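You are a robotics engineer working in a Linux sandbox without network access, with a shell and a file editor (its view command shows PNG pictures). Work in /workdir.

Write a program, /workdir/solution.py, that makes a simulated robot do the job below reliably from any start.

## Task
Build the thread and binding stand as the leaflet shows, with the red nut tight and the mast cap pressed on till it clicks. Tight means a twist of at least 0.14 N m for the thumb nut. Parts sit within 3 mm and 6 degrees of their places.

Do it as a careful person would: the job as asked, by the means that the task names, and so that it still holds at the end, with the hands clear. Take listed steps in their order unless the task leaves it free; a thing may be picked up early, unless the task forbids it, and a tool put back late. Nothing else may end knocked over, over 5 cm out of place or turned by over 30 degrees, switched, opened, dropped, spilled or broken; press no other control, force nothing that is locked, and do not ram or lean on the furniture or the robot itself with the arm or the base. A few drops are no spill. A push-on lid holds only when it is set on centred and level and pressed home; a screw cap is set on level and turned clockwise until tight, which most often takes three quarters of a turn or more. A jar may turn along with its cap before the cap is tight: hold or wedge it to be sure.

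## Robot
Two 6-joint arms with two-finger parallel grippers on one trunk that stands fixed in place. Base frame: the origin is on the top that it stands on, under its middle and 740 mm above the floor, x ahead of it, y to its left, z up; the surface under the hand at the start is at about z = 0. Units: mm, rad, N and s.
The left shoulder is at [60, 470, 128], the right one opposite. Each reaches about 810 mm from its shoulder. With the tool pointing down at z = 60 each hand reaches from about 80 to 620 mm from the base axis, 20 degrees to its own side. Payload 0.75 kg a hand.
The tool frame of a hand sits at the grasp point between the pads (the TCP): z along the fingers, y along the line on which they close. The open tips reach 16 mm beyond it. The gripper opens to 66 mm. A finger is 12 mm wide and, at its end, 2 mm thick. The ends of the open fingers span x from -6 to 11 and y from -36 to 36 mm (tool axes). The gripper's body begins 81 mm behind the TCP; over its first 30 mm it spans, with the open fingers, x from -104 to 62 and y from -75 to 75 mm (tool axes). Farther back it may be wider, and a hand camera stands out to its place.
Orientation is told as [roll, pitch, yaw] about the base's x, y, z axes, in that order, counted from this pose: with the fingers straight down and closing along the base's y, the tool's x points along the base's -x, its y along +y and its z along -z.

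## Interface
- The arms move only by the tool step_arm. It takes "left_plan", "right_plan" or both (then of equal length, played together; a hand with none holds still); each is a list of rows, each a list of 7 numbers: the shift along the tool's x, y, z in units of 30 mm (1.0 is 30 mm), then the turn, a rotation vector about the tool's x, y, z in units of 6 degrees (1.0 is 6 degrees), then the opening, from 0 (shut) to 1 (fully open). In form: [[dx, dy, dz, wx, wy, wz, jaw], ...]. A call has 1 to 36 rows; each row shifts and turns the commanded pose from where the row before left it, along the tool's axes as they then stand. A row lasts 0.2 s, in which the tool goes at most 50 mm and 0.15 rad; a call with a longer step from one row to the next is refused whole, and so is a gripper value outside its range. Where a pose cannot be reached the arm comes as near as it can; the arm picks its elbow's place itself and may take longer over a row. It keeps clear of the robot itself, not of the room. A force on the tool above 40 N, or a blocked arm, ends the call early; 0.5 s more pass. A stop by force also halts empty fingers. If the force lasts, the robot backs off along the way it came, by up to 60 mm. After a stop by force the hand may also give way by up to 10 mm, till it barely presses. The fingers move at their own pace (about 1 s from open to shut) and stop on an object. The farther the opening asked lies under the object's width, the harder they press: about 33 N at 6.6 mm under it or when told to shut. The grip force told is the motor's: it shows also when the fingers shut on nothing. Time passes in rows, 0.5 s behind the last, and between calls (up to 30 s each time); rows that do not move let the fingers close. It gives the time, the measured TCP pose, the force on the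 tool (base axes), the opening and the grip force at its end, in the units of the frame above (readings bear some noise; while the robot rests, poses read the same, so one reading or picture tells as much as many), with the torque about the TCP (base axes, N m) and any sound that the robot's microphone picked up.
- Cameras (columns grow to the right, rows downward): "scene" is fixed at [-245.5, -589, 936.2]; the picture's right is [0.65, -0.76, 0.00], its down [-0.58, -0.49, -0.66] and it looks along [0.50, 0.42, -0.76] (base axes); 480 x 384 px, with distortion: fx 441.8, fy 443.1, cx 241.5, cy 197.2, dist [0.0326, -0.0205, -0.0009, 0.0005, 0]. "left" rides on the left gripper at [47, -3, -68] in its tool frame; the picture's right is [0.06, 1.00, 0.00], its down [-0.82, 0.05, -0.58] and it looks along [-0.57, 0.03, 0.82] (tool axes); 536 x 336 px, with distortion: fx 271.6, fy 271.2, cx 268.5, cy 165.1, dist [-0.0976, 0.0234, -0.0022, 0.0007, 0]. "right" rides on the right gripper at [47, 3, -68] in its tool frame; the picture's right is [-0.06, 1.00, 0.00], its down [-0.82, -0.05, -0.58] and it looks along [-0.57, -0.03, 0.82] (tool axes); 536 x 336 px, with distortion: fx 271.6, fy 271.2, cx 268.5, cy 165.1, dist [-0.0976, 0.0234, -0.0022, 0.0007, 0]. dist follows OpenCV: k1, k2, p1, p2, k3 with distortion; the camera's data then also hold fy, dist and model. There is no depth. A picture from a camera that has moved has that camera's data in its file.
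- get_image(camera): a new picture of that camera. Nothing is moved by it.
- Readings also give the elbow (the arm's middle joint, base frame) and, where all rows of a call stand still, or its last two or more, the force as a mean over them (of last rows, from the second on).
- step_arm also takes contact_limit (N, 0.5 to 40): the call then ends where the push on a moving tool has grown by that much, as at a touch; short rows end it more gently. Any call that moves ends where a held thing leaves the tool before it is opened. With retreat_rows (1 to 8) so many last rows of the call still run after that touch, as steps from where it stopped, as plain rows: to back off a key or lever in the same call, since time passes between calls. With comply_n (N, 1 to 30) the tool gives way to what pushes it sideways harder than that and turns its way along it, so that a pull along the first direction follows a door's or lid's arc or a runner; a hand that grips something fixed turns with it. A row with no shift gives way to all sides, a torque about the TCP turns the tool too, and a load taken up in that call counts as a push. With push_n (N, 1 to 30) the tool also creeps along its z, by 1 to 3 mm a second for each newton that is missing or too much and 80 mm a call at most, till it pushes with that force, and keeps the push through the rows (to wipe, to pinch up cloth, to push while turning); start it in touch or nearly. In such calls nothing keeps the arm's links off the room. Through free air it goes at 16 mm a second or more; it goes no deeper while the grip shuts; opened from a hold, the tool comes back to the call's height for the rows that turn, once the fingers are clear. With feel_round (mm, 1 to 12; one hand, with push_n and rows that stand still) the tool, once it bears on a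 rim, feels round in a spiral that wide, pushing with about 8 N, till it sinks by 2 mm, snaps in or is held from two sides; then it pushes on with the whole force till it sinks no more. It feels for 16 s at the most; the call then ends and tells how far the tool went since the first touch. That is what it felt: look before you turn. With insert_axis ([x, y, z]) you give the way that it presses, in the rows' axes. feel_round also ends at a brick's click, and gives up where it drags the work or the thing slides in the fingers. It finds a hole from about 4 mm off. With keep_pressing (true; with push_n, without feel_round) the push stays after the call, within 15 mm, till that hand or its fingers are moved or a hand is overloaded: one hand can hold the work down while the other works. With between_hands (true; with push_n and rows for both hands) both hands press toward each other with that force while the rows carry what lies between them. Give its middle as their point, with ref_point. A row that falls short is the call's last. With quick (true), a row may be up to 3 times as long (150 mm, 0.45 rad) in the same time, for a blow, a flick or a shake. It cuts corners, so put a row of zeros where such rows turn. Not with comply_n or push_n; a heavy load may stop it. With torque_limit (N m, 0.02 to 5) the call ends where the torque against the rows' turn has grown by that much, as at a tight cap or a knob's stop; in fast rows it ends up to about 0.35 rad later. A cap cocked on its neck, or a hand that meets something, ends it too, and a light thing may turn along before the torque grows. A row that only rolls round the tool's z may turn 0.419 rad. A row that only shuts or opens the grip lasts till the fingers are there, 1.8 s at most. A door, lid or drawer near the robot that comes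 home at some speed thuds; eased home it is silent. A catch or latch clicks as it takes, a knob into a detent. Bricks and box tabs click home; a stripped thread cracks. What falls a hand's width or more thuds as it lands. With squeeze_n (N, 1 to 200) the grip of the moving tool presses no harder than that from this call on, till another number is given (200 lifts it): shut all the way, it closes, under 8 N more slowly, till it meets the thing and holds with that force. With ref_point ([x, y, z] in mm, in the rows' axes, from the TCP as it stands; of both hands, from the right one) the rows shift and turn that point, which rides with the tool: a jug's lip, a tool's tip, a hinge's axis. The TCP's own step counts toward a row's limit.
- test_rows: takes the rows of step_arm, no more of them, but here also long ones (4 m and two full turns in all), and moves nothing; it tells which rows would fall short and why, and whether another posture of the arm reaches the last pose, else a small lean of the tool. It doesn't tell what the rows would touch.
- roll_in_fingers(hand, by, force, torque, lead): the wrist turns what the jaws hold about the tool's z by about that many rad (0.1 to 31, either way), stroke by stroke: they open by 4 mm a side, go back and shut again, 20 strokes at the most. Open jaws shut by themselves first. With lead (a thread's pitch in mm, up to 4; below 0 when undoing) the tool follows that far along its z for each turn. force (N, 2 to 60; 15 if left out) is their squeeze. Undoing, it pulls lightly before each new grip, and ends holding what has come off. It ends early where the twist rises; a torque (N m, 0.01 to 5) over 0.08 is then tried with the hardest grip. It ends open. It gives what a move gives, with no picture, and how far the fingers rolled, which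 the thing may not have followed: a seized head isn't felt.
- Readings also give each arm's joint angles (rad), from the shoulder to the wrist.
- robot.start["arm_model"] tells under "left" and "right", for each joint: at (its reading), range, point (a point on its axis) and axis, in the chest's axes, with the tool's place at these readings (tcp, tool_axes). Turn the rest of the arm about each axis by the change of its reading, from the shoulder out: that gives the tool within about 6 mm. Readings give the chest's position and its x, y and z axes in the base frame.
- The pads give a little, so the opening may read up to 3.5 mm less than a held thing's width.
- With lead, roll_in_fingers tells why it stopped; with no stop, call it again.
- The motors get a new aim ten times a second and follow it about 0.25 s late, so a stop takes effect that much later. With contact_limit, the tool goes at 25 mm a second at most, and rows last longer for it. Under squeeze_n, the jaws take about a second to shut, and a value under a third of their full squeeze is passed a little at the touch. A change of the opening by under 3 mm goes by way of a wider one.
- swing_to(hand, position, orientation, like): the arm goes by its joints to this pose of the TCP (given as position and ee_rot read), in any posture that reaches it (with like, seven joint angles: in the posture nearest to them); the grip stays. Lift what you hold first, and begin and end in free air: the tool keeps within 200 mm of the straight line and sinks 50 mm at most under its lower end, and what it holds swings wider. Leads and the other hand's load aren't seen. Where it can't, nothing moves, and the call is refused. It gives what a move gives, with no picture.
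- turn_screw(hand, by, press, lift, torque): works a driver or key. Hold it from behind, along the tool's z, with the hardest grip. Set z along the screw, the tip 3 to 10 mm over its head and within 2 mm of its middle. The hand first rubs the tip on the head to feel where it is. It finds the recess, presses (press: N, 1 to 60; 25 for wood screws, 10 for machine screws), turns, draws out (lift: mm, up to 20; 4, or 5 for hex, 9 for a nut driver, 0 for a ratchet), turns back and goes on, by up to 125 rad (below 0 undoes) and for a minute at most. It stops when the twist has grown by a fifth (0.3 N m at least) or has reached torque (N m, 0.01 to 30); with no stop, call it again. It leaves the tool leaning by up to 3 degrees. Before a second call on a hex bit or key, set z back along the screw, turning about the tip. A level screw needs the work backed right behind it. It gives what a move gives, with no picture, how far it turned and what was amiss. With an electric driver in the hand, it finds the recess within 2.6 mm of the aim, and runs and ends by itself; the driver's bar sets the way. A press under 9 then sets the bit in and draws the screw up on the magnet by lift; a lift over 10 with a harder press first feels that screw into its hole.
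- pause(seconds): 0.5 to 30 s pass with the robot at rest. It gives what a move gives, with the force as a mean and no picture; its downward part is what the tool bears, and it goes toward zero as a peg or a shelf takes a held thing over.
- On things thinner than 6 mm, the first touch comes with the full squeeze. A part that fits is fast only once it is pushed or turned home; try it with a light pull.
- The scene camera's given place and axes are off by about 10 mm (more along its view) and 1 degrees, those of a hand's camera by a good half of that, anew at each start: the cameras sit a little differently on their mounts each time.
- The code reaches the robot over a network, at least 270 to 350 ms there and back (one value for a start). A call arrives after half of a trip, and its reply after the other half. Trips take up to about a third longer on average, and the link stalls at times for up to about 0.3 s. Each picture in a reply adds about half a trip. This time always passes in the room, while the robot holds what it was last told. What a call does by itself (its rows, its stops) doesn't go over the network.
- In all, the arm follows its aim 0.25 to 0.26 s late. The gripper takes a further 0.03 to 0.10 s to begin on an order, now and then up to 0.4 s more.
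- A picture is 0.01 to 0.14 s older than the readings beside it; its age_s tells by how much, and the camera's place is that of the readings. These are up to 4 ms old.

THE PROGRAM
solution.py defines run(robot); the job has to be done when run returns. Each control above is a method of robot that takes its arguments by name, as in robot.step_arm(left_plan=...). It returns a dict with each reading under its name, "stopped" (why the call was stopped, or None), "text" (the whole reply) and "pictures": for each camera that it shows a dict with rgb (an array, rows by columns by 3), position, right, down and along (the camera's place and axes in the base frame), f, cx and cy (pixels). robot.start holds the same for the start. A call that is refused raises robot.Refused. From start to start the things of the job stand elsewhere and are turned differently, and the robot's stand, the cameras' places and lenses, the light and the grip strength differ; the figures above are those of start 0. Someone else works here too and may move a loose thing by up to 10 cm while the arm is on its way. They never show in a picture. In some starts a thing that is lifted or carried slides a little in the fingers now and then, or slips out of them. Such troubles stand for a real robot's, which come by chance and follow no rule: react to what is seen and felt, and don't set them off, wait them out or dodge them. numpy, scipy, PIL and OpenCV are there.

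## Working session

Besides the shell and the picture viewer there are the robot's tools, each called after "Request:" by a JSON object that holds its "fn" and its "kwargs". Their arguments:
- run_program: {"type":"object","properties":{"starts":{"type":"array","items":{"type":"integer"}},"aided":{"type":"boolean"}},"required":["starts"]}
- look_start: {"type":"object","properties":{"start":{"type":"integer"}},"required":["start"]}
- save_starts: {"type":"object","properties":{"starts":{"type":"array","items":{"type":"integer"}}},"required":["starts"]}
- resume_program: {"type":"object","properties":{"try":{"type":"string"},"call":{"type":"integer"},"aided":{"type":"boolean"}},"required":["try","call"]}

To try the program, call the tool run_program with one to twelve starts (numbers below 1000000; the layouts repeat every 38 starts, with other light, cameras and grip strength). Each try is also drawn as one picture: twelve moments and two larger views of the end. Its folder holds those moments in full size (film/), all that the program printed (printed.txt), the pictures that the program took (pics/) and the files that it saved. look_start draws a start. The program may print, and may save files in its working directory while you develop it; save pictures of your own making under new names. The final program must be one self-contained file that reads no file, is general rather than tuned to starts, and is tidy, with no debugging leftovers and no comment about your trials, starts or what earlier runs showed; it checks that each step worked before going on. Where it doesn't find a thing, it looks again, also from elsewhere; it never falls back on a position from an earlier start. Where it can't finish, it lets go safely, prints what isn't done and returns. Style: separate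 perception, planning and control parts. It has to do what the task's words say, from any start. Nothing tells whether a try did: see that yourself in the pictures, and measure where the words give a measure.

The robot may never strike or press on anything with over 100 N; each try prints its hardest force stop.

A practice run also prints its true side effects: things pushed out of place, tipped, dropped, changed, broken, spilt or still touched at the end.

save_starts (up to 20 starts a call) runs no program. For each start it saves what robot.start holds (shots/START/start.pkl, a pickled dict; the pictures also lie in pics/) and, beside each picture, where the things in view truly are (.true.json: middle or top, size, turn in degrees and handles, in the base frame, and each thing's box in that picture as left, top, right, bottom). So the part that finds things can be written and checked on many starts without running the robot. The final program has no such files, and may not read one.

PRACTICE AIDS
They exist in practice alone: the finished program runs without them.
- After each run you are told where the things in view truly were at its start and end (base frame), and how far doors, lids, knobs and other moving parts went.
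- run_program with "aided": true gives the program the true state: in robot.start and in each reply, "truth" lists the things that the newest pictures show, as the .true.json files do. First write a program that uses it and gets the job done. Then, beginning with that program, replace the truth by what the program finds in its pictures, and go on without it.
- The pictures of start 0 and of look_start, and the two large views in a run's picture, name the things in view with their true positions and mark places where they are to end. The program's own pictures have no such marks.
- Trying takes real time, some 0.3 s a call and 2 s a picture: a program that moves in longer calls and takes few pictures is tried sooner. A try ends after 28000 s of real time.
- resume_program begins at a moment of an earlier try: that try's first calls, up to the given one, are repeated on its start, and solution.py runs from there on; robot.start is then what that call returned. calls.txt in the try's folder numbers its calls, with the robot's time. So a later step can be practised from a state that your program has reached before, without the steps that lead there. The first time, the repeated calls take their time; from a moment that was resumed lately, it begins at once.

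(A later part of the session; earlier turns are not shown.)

View /workdir/v/a.png

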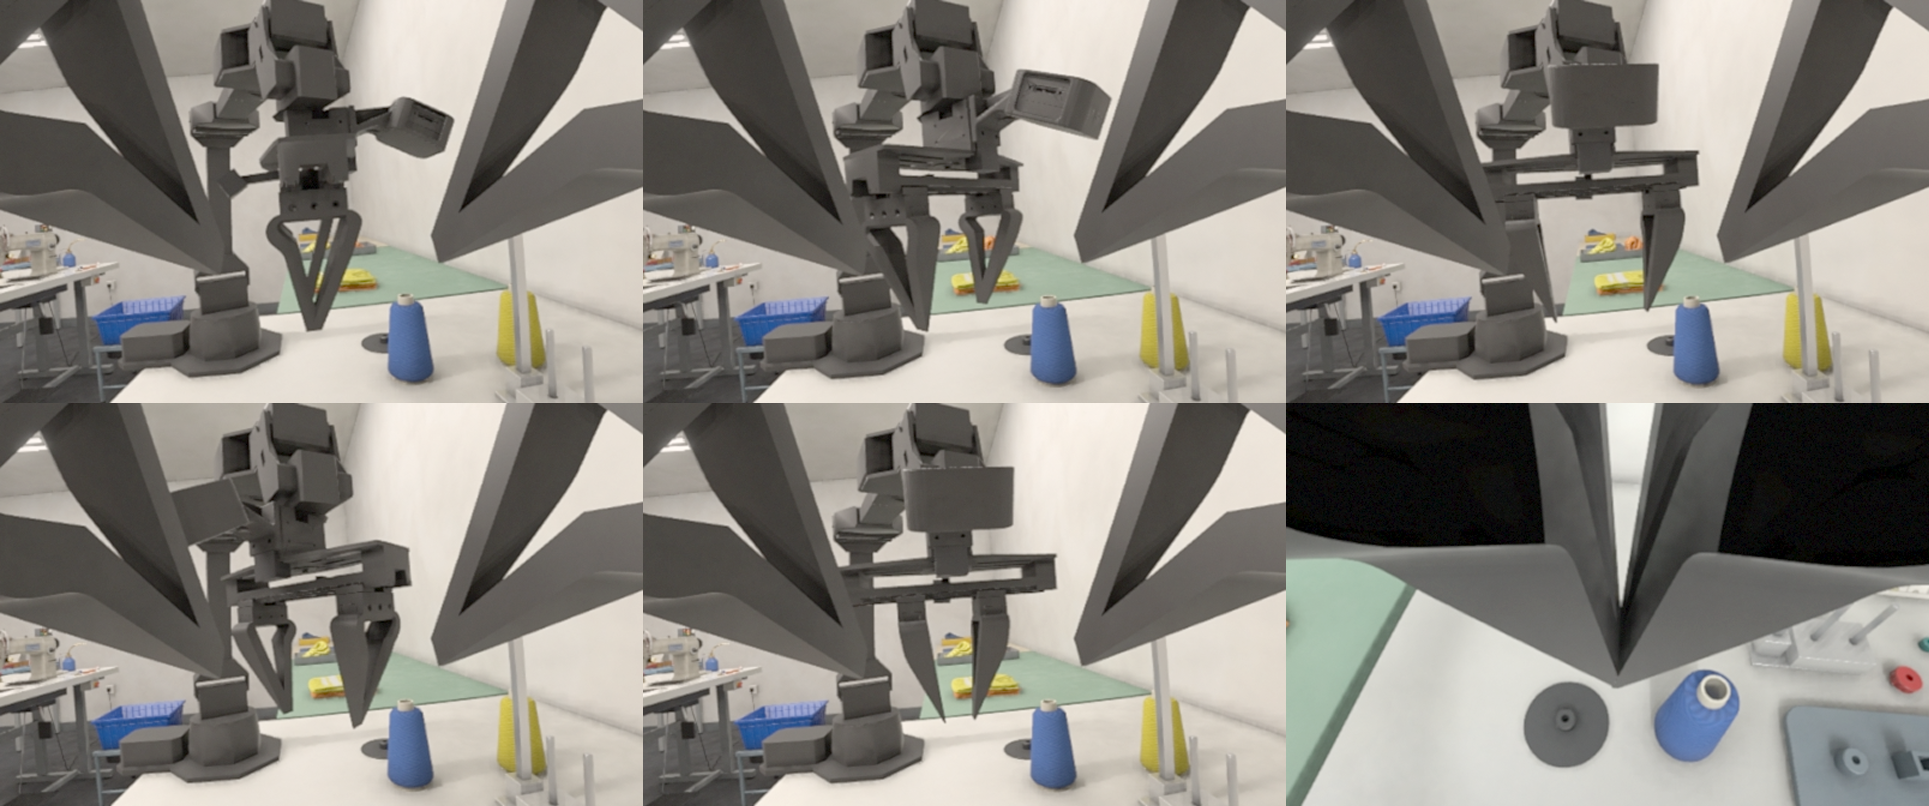

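View /workdir/v/b.png

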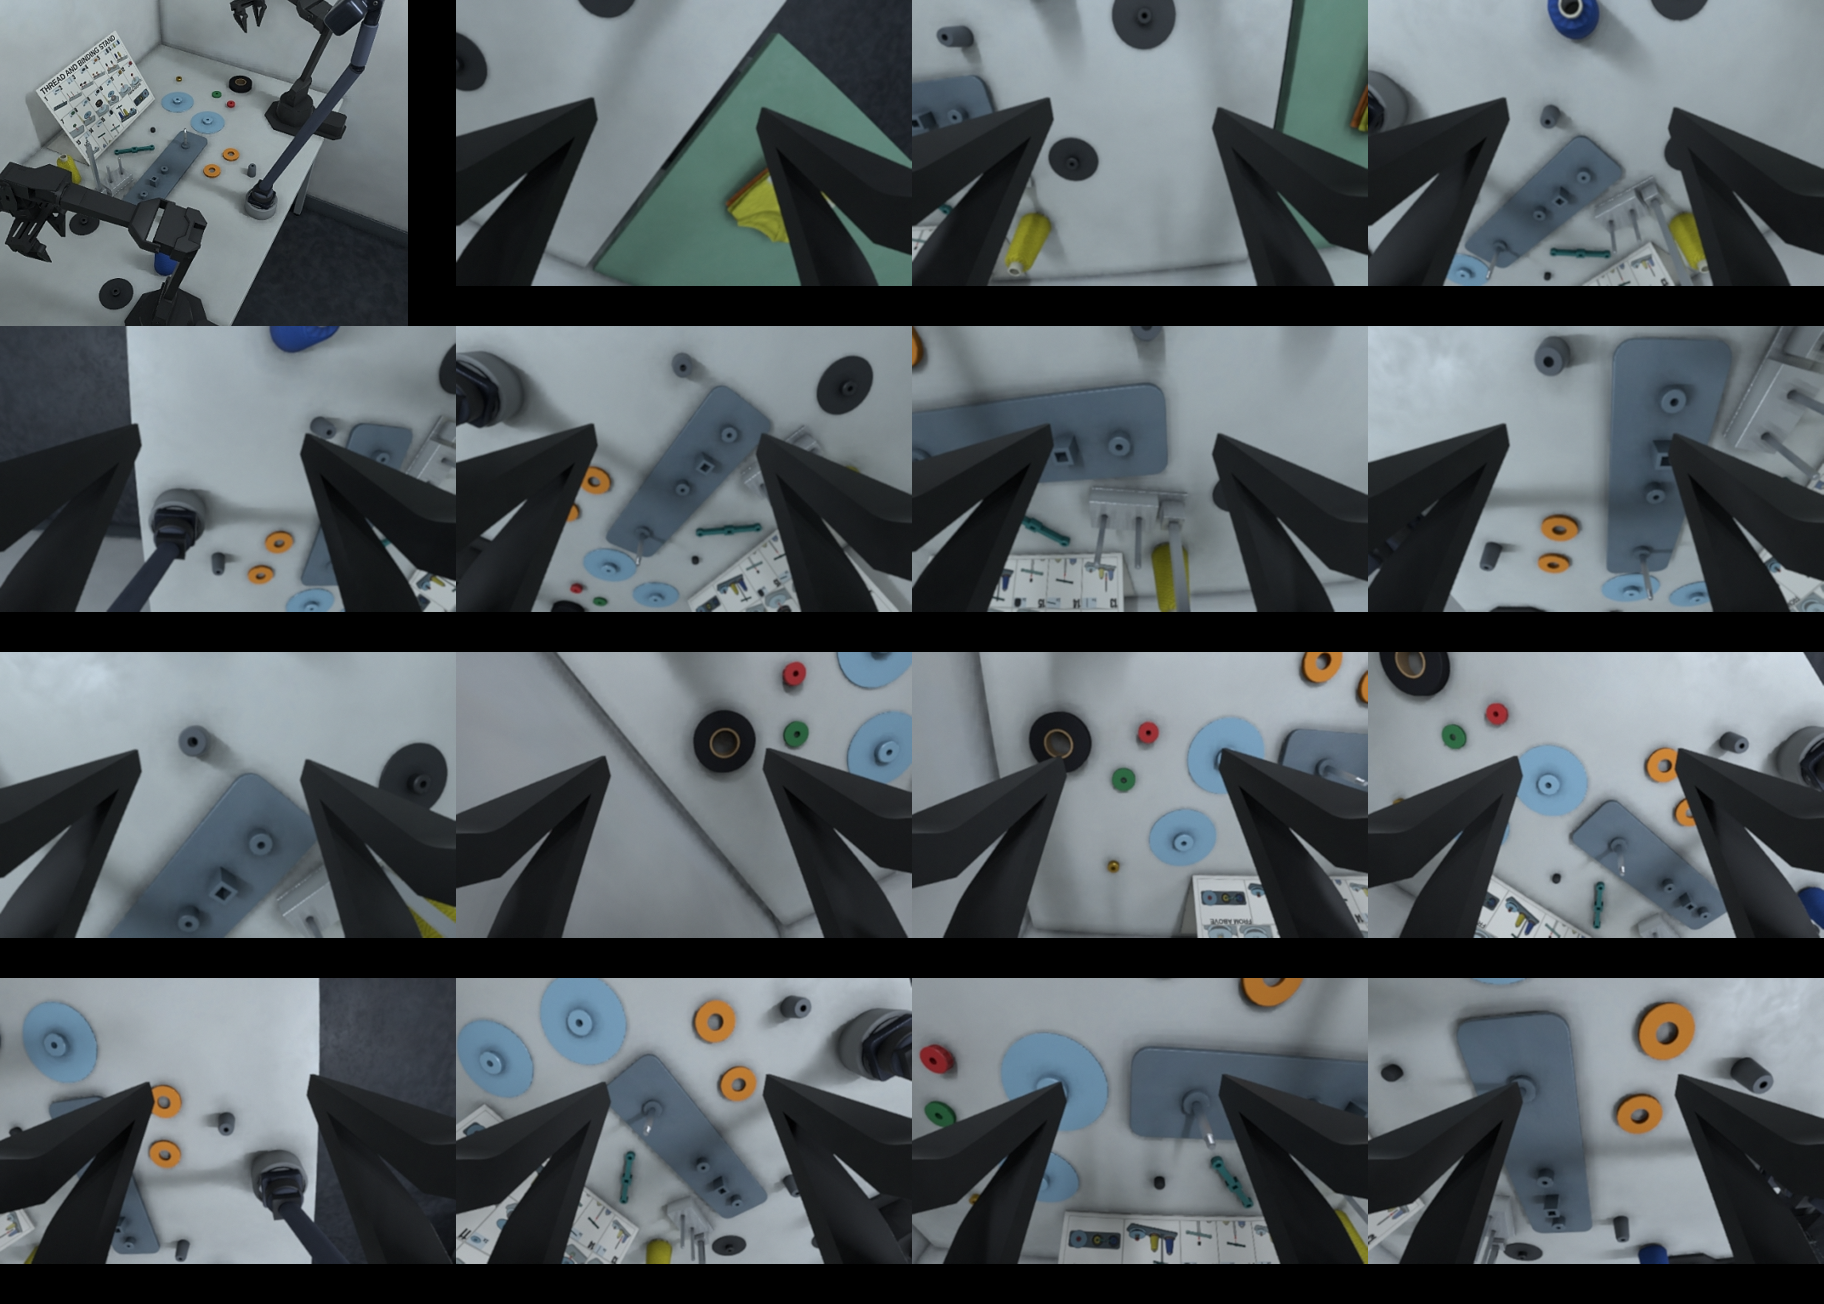

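```bash
cd /workdir && ls -la . dev runs && cat base.py && cat solution.py | head -150
```

```text
.:
total 60
drwxr-xr-x  8 agent agent 4096 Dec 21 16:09 .
drwxr-xr-x 22 root  root  4096 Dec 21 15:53 ..
-rw-r--r--  1 agent agent 2950 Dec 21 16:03 base.py
-rw-r--r--  1 agent agent  830 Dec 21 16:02 cam0.py
drwxr-xr-x  2 agent agent 4096 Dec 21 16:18 dev
-rw-r--r--  1 agent agent  688 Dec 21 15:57 mont.py
drwxr-xr-x  2 agent agent 4096 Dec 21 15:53 pics
drwxr-xr-x 10 agent agent 4096 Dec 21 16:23 runs
drwxr-xr-x 40 agent agent 4096 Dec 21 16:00 shots
-rw-r--r--  1 agent agent 4529 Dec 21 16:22 solution.py
drwxr-xr-x  3 agent agent 4096 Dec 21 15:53 start0
-rw-r--r--  1 agent agent  357 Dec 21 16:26 t.py
-rw-r--r--  1 agent agent  920 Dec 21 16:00 tab.py
drwxr-xr-x  2 agent agent 4096 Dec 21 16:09 v

dev:
total 986620
drwxr-xr-x 2 agent agent      4096 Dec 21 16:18 .
drwxr-xr-x 8 agent agent      4096 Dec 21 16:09 ..
-rw-r--r-- 1 agent agent 201947135 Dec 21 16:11 ba0.pkl
-rw-r--r-- 1 agent agent 201974219 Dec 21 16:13 ba1.pkl
-rw-r--r-- 1 agent agent 201987561 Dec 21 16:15 ba2.pkl
-rw-r--r-- 1 agent agent 201988700 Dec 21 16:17 ba3.pkl
-rw-r--r-- 1 agent agent 201988765 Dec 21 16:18 ba4.pkl
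-rw-r--r-- 1 agent agent      7304 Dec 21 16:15 ed.py
-rw-r--r-- 1 agent agent      7761 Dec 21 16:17 geo.py
-rw-r--r-- 1 agent agent      2323 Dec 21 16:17 kin.py
-rw-r--r-- 1 agent agent    180224 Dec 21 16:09 mask_left.npy
-rw-r--r-- 1 agent agent    180224 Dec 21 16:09 mask_right.npy

runs:
total 40
drwxr-xr-x 10 agent agent 4096 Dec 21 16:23 .
drwxr-xr-x  8 agent agent 4096 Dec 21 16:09 ..
drwxr-xr-x  3 agent agent 4096 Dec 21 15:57 002_start1
drwxr-xr-x  4 agent agent 4096 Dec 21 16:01 004_start0
drwxr-xr-x  4 agent agent 4096 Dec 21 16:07 005_start0
drwxr-xr-x  4 agent agent 4096 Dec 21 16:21 006_start0
drwxr-xr-x  4 agent agent 4096 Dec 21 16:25 007_start1
drwxr-xr-x  4 agent agent 4096 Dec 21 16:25 007_start15
drwxr-xr-x  4 agent agent 4096 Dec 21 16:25 007_start27
drwxr-xr-x  4 agent agent 4096 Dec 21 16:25 007_start29
import numpy as np, cv2, pickle, time, math
from scipy.spatial.transform import Rotation as Rot
np.set_printoptions(precision=2,suppress=True,linewidth=200)
DOWN=np.diag([-1.,1,-1])
def rot_of(rpy): return Rot.from_euler('xyz',rpy).as_matrix()@DOWN
def rpy_of(R): return Rot.from_matrix(R@DOWN).as_euler('xyz')
def rows_between(p0,R0,p1,R1,jaw,step=40.,turn=0.14):
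    rv=Rot.from_matrix(R0.T@R1).as_rotvec()
    n=max(1,int(np.ceil(max(np.linalg.norm(p1-p0)/step,np.linalg.norm(rv)/turn))))
    rows=[]
    for i in range(n):
        R=R0@Rot.from_rotvec(rv*i/n).as_matrix()
        rows.append([*(R.T@(p1-p0)/n/30),*(rv/n/np.radians(6)),jaw])
    return [[float(v) for v in r] for r in rows]
class B:
    def __init__(s,robot):
        s.r=robot; s.last=robot.start; s.log=[]
        s.cmd={h:s.pose(h) for h in('left','right')}
        s.jaw={'left':1.,'right':1.}
    def pose(s,h): return np.array(s.last[h+'_position']),rot_of(s.last[h+'_ee_rot'])
    def move(s,h,p,rpy=None,jaw=None,step=40.,turn=.14,still=0,**kw):
        p=np.array(p,float);R=s.cmd[h][1] if rpy is None else (rot_of(rpy) if np.ndim(rpy)==1 else rpy)
        if jaw is not None: s.jaw[h]=jaw
        rows=rows_between(*s.cmd[h],p,R,s.jaw[h],step,turn)+[[0]*6+[s.jaw[h]]]*still
        while rows:
            t=time.time()
            s.last=s.r.step_arm(**{h+'_plan':rows[:36]},**kw); rows=rows[36:]
            s.log.append(s.last)
        s.cmd[h]=(p,R)
        L=s.last
        print(h,'cmd',p,rpy_of(R),'got',L[h+'_position'],L[h+'_ee_rot'],'F',L[h+'_ft_force'],'op',L[h+'_opening'],L['stopped'],'t',L['time_s'],list(L['pictures']),round(time.time()-t,1))
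        return L
    def pic(s,c):
        r=s.r.get_image(camera=c); s.log.append(r); return r
    def save(s): pickle.dump(s.log,open('log.pkl','wb'))
SIDE={'left':1.,'right':-1.}
QLO=np.array([-3.054,-1.815,0.035,-3.054,-1.833,-3.054]);QHI=np.array([3.054,1.222,3.107,3.054,2.199,3.054])
def rz(a): c,s=math.cos(a),math.sin(a); return np.array([[c,-s,0],[s,c,0],[0,0,1.]])
def ry(a): c,s=math.cos(a),math.sin(a); return np.array([[c,0,s],[0,1.,0],[-s,0,c]])
def rx(a): c,s=math.cos(a),math.sin(a); return np.array([[1.,0,0],[0,c,-s],[0,s,c]])
def fk(h,q):
    g=-SIDE[h]; p=np.array([60,470*SIDE[h],128.])
    R=rz(g*q[0])@ry(q[1]); p=p+R@[59.55,0,300]
    R=R@ry(q[2]); p=p+R@[0,0,300.]
    R=R@rz(g*q[3])@ry(q[4])@rz(g*q[5]); return p+R@[0,0,199.75],R
def ik(h,p,R):
    g=-SIDE[h]; w=np.array(p)-R[:,2]*199.75-[60,470*SIDE[h],128.]
    a=math.atan2(w[1],w[0]); r=math.hypot(w[0],w[1]); d=math.hypot(r,w[2]); L=math.hypot(59.55,300); o=math.atan2(59.55,300)
    c=(d*d-L*L-300**2)/(2*L*300)
    if abs(c)>1: return None
    e=math.acos(c); q1=math.atan2(r,w[2])-math.atan2(300*math.sin(e),L+300*math.cos(e))-o; q2=e+o
    W=(rz(a)@ry(q1+q2)).T@R
    q=np.array([g*a,q1,q2,g*math.atan2(W[1,2],W[0,2]),math.acos(W[2,2]),g*math.atan2(W[2,1],-W[2,0])])
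    return q if np.all(q>QLO) and np.all(q<QHI) else None
import numpy as np, cv2, pickle, time, math
from scipy.spatial.transform import Rotation as Rot
np.set_printoptions(precision=2,suppress=True,linewidth=200)
DOWN=np.diag([-1.,1,-1])
def rot_of(rpy): return Rot.from_euler('xyz',rpy).as_matrix()@DOWN
def rpy_of(R): return Rot.from_matrix(R@DOWN).as_euler('xyz')
def rows_between(p0,R0,p1,R1,jaw,step=40.,turn=0.14):
    rv=Rot.from_matrix(R0.T@R1).as_rotvec()
    n=max(1,int(np.ceil(max(np.linalg.norm(p1-p0)/step,np.linalg.norm(rv)/turn))))
    rows=[]
    for i in range(n):
        R=R0@Rot.from_rotvec(rv*i/n).as_matrix()
        rows.append([*(R.T@(p1-p0)/n/30),*(rv/n/np.radians(6)),jaw])
    return [[float(v) for v in r] for r in rows]
class B:
    def __init__(s,robot):
        s.r=robot; s.last=robot.start; s.log=[]
        s.cmd={h:s.pose(h) for h in('left','right')}
        s.jaw={'left':1.,'right':1.}
    def pose(s,h): return np.array(s.last[h+'_position']),rot_of(s.last[h+'_ee_rot'])
    def move(s,h,p,rpy=None,jaw=None,step=40.,turn=.14,still=0,**kw):
        p=np.array(p,float);R=s.cmd[h][1] if rpy is None else (rot_of(rpy) if np.ndim(rpy)==1 else rpy)
        if jaw is not None: s.jaw[h]=jaw
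        rows=rows_between(*s.cmd[h],p,R,s.jaw[h],step,turn)+[[0]*6+[s.jaw[h]]]*still
        while rows:
            t=time.time()
            s.last=s.r.step_arm(**{h+'_plan':rows[:36]},**kw); rows=rows[36:]
            s.log.append(s.last)
        s.cmd[h]=(p,R)
        L=s.last
        print(h,'cmd',p,rpy_of(R),'got',L[h+'_position'],L[h+'_ee_rot'],'F',L[h+'_ft_force'],'op',L[h+'_opening'],L['stopped'],'t',L['time_s'],list(L['pictures']),round(time.time()-t,1))
        return L
    def pic(s,c):
        r=s.r.get_image(camera=c); s.log.append(r); return r
    def save(s): pickle.dump(s.log,open('log.pkl','wb'))
SIDE={'left':1.,'right':-1.}
QLO=np.array([-3.054,-1.815,0.035,-3.054,-1.833,-3.054]);QHI=np.array([3.054,1.222,3.107,3.054,2.199,3.054])
def rz(a): c,s=math.cos(a),math.sin(a); return np.array([[c,-s,0],[s,c,0],[0,0,1.]])
def ry(a): c,s=math.cos(a),math.sin(a); return np.array([[c,0,s],[0,1.,0],[-s,0,c]])
def rx(a): c,s=math.cos(a),math.sin(a); return np.array([[1.,0,0],[0,c,-s],[0,s,c]])
def fk(h,q):
    g=-SIDE[h]; p=np.array([60,470*SIDE[h],128.])
    R=rz(g*q[0])@ry(q[1]); p=p+R@[59.55,0,300]
    R=R@ry(q[2]); p=p+R@[0,0,300.]
    R=R@rz(g*q[3])@ry(q[4])@rz(g*q[5]); return p+R@[0,0,199.75],R
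def ik(h,p,R):
    g=-SIDE[h]; w=np.array(p)-R[:,2]*199.75-[60,470*SIDE[h],128.]
    a=math.atan2(w[1],w[0]); r=math.hypot(w[0],w[1]); d=math.hypot(r,w[2]); L=math.hypot(59.55,300); o=math.atan2(59.55,300)
    c=(d*d-L*L-300**2)/(2*L*300)
    if abs(c)>1: return None
    e=math.acos(c); q1=math.atan2(r,w[2])-math.atan2(300*math.sin(e),L+300*math.cos(e))-o; q2=e+o
    W=(rz(a)@ry(q1+q2)).T@R
    q=np.array([g*a,q1,q2,g*math.atan2(W[1,2],W[0,2]),math.acos(W[2,2]),g*math.atan2(W[2,1],-W[2,0])])
    return q if np.all(q>QLO) and np.all(q<QHI) else None
def run(robot):
    b=B(robot); T0=time.time(); print('begin',T0); b.log.append(robot.start)
    def polar(h,a,r,z): a=np.radians(a); return [60+r*np.cos(a),470*SIDE[h]+r*np.sin(a),z]
    def swing(h,p,rpy):
        b.last=robot.swing_to(hand=h,position=[float(v) for v in p],orientation=[float(v) for v in rpy]); b.log.append(b.last); b.cmd[h]=(np.array(p,float),rot_of(rpy))
    for h in SIDE:
        p=b.cmd[h][0]; b.move(h,[min(p[0],300),p[1]+40*SIDE[h],p[2]+30])
        a=np.degrees(np.arctan2(p[1]-470*SIDE[h],p[0]-60))
        b.move(h,polar(h,a,260,300),[0,0,np.radians(a)])
        swing(h,polar(h,15*SIDE[h],240,300),[0,.2,.26*SIDE[h]])
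    b.pic('scene')
    for h in SIDE:
        for a in (30,-10,-50,-90):
            a*=SIDE[h]; b.move(h,polar(h,a,230,300),[0,.2,np.radians(a)]); b.pic(h)
        for a,r,z,pt,dy in((-60,330,290,.1,0),(-55,350,180,0,45),(-55,350,180,0,-40),(-55,340,170,.4,0),(-60,300,160,-.3,0)):
            a*=SIDE[h]; b.move(h,polar(h,a,r,z),[0,pt,np.radians(a+dy*SIDE[h])]); b.pic(h)
        b.move(h,polar(h,-60*SIDE[h],260,300),[0,0,-SIDE[h]])
        b.move(h,polar(h,-20*SIDE[h],260,300),[0,0,0])
        for j in(.66,.33,0):
            b.move(h,b.cmd[h][0],None,jaw=j,still=4); b.pic(h)
        b.move(h,b.cmd[h][0],None,jaw=1)
    b.move('left',[230,80,200],[0,0,0])
    for yaw in(0,-.8,-1.57,-2.4):
        b.move('left',[230,80,200],[0,0,yaw]); 
        b.move('right',[230,-70,260],[0,-1.,1.57]); b.pic('right')
    b.move('left',[230,80,200],[0,0,-1.57],jaw=.3,still=4);b.pic('right')
    b.save(); print('took',time.time()-T0)
```

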